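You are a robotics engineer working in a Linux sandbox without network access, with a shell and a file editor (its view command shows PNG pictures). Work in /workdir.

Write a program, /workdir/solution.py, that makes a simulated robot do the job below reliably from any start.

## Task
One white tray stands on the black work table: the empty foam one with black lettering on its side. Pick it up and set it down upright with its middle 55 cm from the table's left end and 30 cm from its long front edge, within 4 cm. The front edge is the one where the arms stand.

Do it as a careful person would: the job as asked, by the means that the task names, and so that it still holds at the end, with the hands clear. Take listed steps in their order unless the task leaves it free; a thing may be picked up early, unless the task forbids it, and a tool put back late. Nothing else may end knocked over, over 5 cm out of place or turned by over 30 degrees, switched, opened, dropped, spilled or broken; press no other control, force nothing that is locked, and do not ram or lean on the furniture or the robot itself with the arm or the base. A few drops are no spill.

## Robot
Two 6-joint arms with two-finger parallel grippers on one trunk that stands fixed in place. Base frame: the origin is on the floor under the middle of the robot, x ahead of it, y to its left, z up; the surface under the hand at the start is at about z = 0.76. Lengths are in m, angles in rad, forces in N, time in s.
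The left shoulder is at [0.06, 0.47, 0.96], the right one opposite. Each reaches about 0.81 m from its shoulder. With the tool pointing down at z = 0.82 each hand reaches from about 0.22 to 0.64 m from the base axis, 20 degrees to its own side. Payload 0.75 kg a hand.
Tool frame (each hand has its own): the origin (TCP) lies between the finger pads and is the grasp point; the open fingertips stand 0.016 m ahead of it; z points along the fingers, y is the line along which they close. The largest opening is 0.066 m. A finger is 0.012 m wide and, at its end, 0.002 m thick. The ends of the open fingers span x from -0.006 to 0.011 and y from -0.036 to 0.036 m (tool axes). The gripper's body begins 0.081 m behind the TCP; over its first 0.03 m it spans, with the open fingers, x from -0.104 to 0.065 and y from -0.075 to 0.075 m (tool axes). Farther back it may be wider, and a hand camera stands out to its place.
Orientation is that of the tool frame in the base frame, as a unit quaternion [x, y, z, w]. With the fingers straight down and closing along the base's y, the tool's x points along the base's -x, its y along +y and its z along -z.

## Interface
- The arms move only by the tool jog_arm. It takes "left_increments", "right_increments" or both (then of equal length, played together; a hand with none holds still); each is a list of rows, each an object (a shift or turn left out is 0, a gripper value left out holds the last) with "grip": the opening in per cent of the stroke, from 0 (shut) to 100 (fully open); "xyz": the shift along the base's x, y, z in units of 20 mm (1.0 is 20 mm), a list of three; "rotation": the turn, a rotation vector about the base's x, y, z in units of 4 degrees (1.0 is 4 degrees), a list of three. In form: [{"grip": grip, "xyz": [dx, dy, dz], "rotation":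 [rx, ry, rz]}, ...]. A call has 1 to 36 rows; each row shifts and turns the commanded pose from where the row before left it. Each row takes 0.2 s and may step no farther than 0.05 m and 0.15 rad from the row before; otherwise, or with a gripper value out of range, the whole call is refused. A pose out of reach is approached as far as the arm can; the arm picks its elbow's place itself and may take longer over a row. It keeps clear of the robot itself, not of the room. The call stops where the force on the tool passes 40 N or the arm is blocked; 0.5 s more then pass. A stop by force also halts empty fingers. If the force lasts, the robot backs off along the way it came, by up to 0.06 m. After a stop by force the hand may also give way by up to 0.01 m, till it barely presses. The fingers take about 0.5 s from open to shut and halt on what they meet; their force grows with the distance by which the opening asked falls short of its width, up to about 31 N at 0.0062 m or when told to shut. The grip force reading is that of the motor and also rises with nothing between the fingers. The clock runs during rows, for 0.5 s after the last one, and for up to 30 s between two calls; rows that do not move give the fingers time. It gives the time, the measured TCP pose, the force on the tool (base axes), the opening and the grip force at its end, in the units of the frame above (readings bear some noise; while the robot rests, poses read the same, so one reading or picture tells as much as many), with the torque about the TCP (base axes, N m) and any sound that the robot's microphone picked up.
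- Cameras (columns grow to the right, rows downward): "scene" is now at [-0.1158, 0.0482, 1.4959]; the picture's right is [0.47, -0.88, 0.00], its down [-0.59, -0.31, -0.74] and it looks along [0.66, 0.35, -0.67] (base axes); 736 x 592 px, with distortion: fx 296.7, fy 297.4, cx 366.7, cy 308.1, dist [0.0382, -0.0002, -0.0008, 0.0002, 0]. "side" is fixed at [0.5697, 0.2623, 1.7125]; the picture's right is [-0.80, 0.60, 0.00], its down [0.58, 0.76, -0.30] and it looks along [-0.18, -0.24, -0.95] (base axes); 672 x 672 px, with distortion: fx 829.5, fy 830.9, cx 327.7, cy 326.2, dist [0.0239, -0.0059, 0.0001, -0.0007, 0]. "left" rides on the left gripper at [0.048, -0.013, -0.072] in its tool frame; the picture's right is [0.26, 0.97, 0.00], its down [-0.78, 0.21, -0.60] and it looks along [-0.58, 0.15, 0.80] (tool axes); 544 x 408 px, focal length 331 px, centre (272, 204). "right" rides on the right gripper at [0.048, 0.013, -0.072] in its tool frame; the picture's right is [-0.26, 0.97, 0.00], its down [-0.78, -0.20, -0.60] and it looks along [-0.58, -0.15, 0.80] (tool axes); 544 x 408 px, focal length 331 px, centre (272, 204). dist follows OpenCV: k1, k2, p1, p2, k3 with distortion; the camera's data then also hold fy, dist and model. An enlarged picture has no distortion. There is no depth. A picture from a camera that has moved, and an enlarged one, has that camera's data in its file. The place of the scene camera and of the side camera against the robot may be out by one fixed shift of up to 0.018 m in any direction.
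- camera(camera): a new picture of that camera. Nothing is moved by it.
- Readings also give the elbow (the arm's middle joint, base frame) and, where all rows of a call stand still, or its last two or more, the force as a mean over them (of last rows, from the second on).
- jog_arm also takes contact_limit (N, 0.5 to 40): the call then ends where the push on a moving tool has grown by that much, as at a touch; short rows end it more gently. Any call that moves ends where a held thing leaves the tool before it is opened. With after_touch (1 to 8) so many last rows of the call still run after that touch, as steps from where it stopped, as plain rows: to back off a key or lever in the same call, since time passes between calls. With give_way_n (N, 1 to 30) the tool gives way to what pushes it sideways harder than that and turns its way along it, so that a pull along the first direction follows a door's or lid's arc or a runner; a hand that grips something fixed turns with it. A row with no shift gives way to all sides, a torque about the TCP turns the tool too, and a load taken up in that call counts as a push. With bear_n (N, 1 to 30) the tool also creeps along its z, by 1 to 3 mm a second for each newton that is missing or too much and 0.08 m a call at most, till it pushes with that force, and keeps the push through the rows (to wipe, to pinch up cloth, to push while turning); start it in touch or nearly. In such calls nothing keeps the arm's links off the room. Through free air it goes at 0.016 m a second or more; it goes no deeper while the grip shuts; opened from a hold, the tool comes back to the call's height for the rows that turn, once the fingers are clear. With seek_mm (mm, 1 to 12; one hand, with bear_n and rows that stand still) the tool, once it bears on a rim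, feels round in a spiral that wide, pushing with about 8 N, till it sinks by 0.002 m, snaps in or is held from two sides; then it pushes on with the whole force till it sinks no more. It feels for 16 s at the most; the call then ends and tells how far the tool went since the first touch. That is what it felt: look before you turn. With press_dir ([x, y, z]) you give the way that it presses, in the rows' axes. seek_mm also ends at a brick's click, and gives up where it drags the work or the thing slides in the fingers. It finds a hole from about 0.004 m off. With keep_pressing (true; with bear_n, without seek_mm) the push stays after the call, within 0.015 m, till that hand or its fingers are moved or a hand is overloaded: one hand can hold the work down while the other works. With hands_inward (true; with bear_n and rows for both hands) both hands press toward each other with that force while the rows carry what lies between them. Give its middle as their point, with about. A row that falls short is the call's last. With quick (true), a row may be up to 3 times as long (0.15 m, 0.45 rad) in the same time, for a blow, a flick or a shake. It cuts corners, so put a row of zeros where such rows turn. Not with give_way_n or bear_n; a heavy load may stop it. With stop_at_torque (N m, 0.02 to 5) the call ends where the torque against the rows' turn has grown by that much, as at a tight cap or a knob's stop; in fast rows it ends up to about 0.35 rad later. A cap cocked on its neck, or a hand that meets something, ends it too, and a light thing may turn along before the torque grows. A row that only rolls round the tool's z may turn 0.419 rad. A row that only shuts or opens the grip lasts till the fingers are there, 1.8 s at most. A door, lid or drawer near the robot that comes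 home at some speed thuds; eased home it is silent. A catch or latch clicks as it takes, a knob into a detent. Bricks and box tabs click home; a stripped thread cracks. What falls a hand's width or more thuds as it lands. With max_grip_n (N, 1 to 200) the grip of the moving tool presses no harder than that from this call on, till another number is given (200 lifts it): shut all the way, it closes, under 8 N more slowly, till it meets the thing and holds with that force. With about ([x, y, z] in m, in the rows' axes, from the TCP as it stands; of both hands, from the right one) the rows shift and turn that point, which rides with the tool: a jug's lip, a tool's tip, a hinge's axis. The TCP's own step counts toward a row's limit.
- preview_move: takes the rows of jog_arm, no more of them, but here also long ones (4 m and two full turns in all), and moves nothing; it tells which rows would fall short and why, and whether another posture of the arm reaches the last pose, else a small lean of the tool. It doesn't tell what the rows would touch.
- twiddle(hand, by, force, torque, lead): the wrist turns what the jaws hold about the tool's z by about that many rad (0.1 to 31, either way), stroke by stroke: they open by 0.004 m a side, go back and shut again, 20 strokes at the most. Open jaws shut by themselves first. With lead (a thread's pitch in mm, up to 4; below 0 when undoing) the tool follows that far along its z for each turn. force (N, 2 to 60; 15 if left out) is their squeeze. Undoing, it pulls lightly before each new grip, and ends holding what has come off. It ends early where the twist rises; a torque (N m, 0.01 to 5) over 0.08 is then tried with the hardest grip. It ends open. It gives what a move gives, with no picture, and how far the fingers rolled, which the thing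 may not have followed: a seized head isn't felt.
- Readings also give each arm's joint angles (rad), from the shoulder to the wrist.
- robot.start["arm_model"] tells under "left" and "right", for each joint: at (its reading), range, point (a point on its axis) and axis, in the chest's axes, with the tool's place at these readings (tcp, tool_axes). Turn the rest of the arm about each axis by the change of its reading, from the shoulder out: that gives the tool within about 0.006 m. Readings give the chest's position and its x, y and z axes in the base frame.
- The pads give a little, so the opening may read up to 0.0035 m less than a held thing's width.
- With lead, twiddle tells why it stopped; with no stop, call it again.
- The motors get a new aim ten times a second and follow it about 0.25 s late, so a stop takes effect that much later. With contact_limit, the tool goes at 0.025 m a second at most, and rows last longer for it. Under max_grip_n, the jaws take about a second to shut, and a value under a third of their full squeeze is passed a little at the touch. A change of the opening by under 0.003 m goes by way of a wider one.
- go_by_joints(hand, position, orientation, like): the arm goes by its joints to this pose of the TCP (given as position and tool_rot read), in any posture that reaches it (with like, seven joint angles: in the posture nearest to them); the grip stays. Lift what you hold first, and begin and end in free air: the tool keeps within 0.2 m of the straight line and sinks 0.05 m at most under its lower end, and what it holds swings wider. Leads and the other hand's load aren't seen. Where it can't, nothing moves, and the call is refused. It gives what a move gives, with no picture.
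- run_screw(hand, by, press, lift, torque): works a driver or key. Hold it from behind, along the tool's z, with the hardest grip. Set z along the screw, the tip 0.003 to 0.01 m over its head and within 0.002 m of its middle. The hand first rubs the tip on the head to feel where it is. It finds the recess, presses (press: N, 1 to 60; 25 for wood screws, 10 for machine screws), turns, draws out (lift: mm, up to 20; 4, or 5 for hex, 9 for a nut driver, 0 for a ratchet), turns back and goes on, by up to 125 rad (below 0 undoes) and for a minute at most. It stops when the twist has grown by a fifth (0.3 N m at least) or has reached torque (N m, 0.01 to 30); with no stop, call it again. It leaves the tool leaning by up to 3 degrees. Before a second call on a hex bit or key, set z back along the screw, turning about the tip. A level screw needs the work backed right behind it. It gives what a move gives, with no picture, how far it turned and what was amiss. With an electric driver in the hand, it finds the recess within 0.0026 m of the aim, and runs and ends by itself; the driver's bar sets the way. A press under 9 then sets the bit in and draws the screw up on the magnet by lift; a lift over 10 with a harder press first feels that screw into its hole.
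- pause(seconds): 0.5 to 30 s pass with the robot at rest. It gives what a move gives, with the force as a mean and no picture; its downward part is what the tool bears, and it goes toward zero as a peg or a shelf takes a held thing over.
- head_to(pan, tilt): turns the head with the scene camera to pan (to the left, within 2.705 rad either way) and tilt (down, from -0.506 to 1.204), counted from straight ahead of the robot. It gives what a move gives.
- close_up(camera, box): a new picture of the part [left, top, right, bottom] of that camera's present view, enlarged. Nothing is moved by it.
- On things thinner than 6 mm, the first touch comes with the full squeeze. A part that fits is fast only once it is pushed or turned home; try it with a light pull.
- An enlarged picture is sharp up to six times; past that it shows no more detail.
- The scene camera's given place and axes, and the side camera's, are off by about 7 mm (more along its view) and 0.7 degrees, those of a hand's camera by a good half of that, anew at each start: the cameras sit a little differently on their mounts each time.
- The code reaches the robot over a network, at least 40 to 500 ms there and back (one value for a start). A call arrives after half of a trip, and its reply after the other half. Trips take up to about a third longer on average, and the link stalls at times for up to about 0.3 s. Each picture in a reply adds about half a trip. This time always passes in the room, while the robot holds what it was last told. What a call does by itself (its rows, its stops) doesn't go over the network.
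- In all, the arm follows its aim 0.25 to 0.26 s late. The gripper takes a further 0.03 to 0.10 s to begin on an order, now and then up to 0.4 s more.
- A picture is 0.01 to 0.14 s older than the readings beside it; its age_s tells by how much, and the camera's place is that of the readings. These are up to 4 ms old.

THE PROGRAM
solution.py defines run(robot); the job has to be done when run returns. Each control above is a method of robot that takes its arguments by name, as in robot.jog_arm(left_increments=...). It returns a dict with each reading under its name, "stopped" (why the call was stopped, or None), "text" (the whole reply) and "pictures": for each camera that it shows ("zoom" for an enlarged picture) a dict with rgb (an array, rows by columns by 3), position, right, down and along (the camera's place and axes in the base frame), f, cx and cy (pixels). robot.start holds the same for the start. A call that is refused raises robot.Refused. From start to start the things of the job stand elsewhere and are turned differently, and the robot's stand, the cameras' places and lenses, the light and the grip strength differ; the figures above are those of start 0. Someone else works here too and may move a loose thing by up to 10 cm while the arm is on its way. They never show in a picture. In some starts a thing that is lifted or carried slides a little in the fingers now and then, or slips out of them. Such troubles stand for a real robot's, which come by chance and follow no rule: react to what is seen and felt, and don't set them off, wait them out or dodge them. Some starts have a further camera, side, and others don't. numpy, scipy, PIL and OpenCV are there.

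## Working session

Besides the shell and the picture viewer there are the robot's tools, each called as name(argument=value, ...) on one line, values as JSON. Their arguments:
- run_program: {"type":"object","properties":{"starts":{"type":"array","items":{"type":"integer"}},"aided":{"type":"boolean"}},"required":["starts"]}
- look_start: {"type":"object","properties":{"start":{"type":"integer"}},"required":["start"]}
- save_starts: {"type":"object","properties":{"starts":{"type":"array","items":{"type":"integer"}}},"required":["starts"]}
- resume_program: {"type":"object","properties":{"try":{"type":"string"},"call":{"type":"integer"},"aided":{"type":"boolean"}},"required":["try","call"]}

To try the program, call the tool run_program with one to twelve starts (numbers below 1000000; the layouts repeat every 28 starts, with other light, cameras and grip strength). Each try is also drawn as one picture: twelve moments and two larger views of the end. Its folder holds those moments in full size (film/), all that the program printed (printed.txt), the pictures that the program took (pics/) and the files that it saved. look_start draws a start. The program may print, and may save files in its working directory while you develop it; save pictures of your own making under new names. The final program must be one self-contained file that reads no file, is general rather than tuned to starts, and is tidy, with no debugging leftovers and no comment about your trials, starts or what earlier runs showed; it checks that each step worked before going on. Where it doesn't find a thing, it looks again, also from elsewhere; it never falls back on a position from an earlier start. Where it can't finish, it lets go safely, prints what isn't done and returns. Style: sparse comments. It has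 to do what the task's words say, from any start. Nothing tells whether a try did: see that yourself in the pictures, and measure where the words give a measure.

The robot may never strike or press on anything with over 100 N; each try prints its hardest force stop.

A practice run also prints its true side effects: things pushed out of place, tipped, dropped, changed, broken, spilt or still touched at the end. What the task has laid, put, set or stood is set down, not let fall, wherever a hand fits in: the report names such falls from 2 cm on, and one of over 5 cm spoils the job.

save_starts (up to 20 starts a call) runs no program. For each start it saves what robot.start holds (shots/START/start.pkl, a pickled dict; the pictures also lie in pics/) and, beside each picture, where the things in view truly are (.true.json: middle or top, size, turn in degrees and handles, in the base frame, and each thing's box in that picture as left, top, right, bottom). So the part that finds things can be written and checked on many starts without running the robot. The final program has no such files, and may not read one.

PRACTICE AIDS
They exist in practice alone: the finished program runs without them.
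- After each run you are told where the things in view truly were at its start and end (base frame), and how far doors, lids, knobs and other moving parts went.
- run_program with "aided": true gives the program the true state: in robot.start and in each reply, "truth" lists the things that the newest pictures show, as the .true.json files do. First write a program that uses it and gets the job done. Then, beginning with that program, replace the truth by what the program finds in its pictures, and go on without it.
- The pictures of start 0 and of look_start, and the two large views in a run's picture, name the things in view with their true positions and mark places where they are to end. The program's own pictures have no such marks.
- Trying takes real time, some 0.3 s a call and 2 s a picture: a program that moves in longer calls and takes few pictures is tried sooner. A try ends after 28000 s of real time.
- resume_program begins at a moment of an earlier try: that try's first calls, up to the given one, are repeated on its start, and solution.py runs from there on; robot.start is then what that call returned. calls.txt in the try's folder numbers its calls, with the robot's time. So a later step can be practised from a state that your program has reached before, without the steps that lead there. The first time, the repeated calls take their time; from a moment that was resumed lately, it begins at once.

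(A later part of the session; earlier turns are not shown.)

View /workdir/pics/a.jpg

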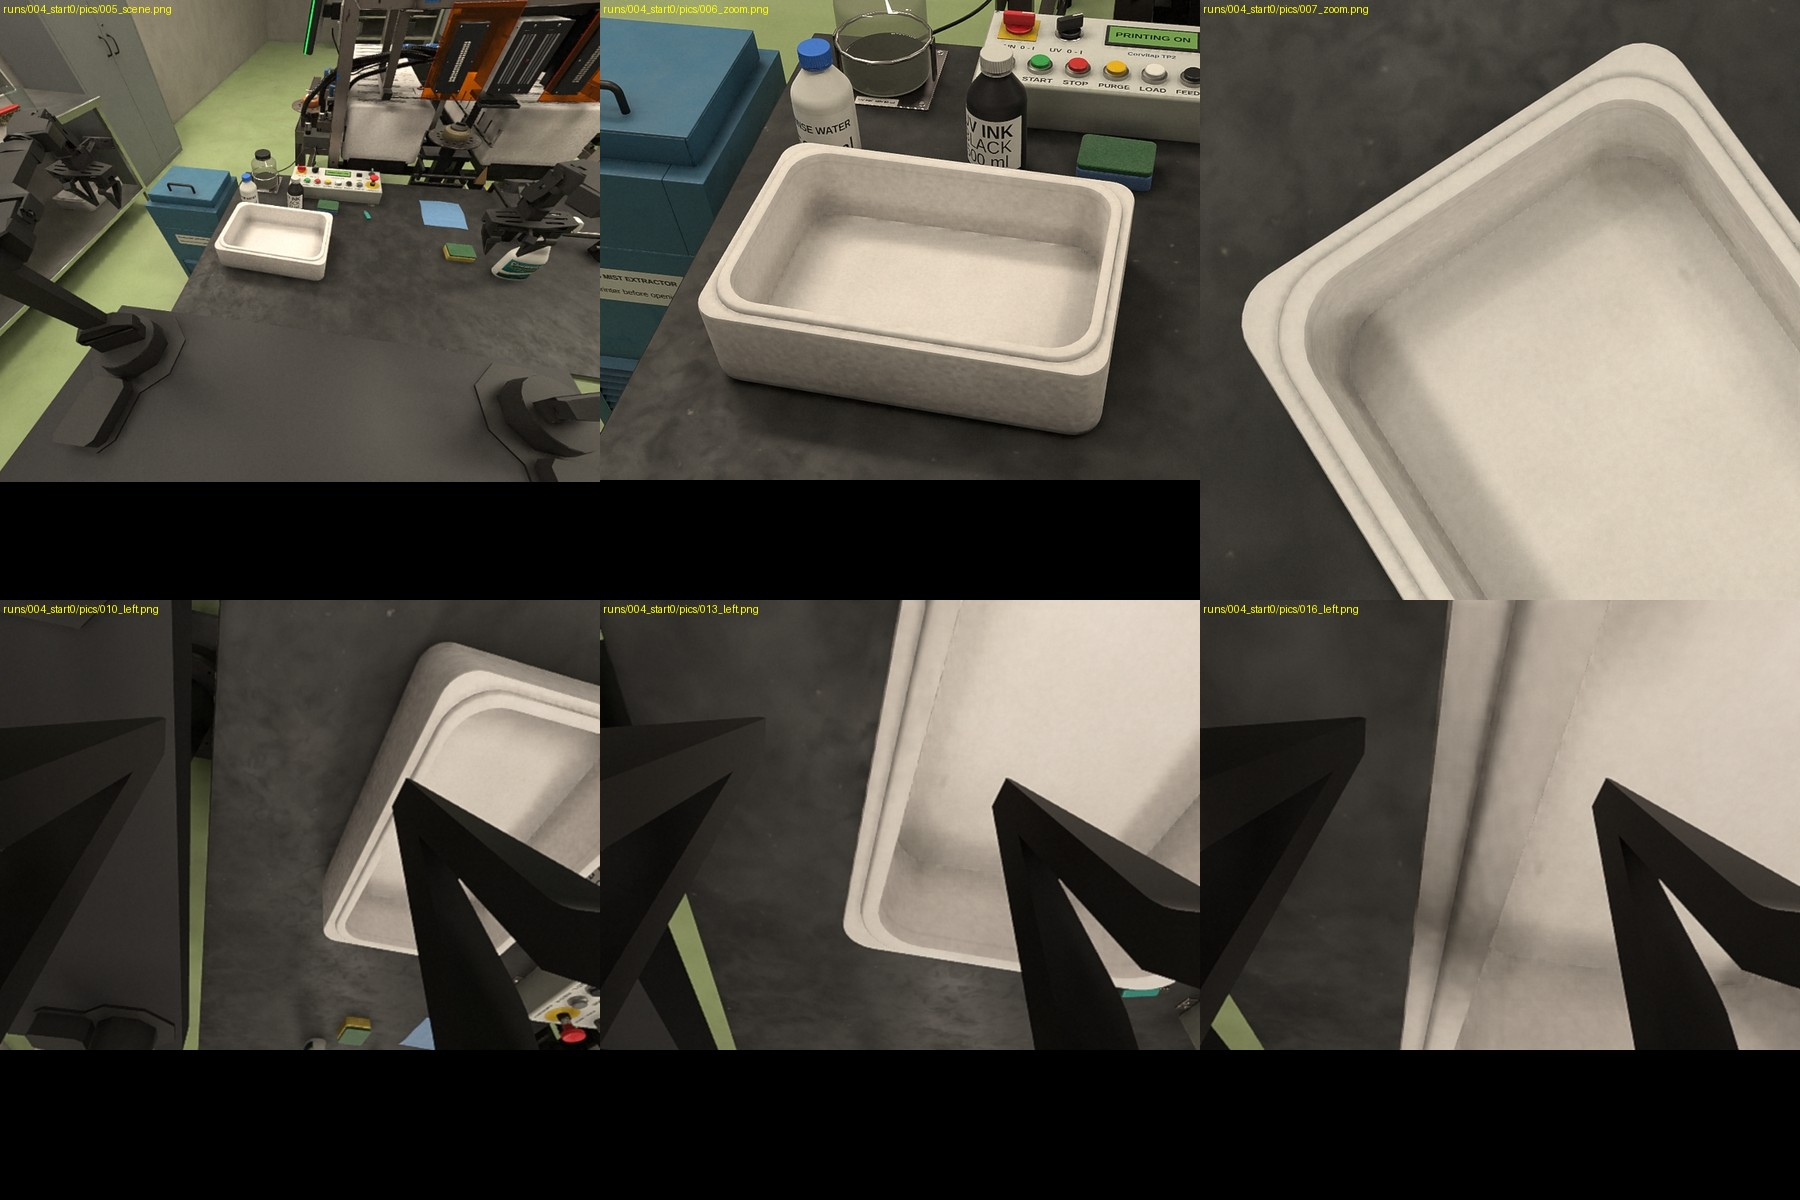

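```bash
cd /workdir; cat > solution.py <<'E'
import numpy as np, pickle
from scipy.spatial.transform import Rotation as Rot
LOG=[]
def down(yaw):
    return Rot.from_euler('z',yaw)*Rot.from_quat([0,1,0,0])
def run(robot):
    st=robot.start
    cmd={h:[np.array(st[h+'_position']),Rot.from_quat(st[h+'_tool_rot'])] for h in('left','right')}
    T={t['name']:t for t in st['truth']}
    last=[st]
    def log(tag,r,h='left'):
        T.update({t['name']:t for t in r.get('truth') or []})
        t=T['white tray']
        if 'clock' in r:
            last[0]=r
            print(tag,r['clock'],r['stopped'],r[h+'_position'],r[h+'_force'],r[h+'_grip_width'],r[h+'_finger_force'],'elbow',r[h+'_joint angles'][3],'|',t['centre'],t['yaw'],t['tilt'],t['foot_top_z'])
        LOG.append((tag,r,dict(T),{k:v for k,v in last[0].items() if k!='pictures'}))
        return r
    def move(h,p,R=None,grip=None,step=0.03,tag='move',**k):
        p=np.array(p,float); R=cmd[h][1] if R is None else R
        d=p-cmd[h][0]; w=(R*cmd[h][1].inv()).as_rotvec()
        n=int(max(1,np.ceil(np.linalg.norm(d)/step),np.ceil(np.linalg.norm(w)/0.12)))
        row={'xyz':list(d/n/0.02),'rotation':list(np.degrees(w)/n/4)}
        if grip is not None: row['grip']=grip
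        r=robot.jog_arm(**{h+'_increments':[row]*n+[{}]},**k)
        cmd[h]=[p,R]
        return log(f'{tag} {h} {p.round(3)}',r,h)
    def zoom(tag):
        c=np.array(T['white tray']['centre'])-sc['position']
        z=c@sc['along']; u=sc['cx']+sc['f']*(c@sc['right'])/z; v=sc['cy']+sc['f']*(c@sc['down'])/z
        s=sc['f']*0.36/z
        log(tag,robot.close_up(camera='scene',box=[int(u-s),int(v-0.8*s),int(u+s),int(v+0.8*s)]))
    yl=T['work table']['top'][1]+0.9
    move('right',[0.30,-0.42,1.08])
    move('left',[0.29,yl+0.04,1.16],down(-np.pi/2))
    log('head',robot.head_to(pan=0.15,tilt=0.85))
    sc=log('scene',robot.camera(camera='scene'))['pictures']['scene']
    zoom('zoom0')
    log('survey',robot.camera(camera='left'))
    for kind in (0,1):
        for it in range(3):
            t=T['white tray']; c=np.array(t['centre'][:2]); a=np.radians(t['yaw'])
            opts=[]
            for k in (1,3) if kind==0 else (0,2):
                n=np.array([np.cos(a+k*np.pi/2),np.sin(a+k*np.pi/2)]); e=np.array([-n[1],n[0]])
                off=[0,0.05,0.1][int(c[0]*1000)%3]*(1 if kind==0 else 0.6)
                for o in (-off,off):
                    g=c+n*(0.1255 if kind==0 else 0.188)+e*o
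                    opts.append((np.linalg.norm(g-[0.06,0.47]),o,g,e))
            d,o,g,e=min(opts,key=lambda x:x[0])
            if e@(g-[0.06,0.47])<0: e=-e
            R=down(np.arctan2(e[1],e[0]))
            print('GRASP',kind,'off',o,'reach',d)
            move('left',[*g,0.97],R,grip=100)
            log('hover',robot.camera(camera='left'))
            zoom('zoomhover')
            if np.linalg.norm(np.array(T['white tray']['centre'][:2])-c)<0.005: break
            print('MOVED')
        move('left',[*g,0.835],step=0.015)
        move('left',[*g,0.835],grip=0,tag='shut')
        move('left',[*g,0.885],step=0.006,tag='lift')
        zoom('zoomlift')
        g=g+[-0.01,-0.05]
        move('left',[*g,0.885],step=0.01,tag='carry')
        log('held',robot.camera(camera='left'))
        move('left',[*g,0.835],step=0.006,tag='lower')
        move('left',[*g,0.835],grip=100,tag='open')
        move('left',[*g,0.97])
    pickle.dump(LOG,open('log.pkl','wb'))
E
```

```text
(no output)
```

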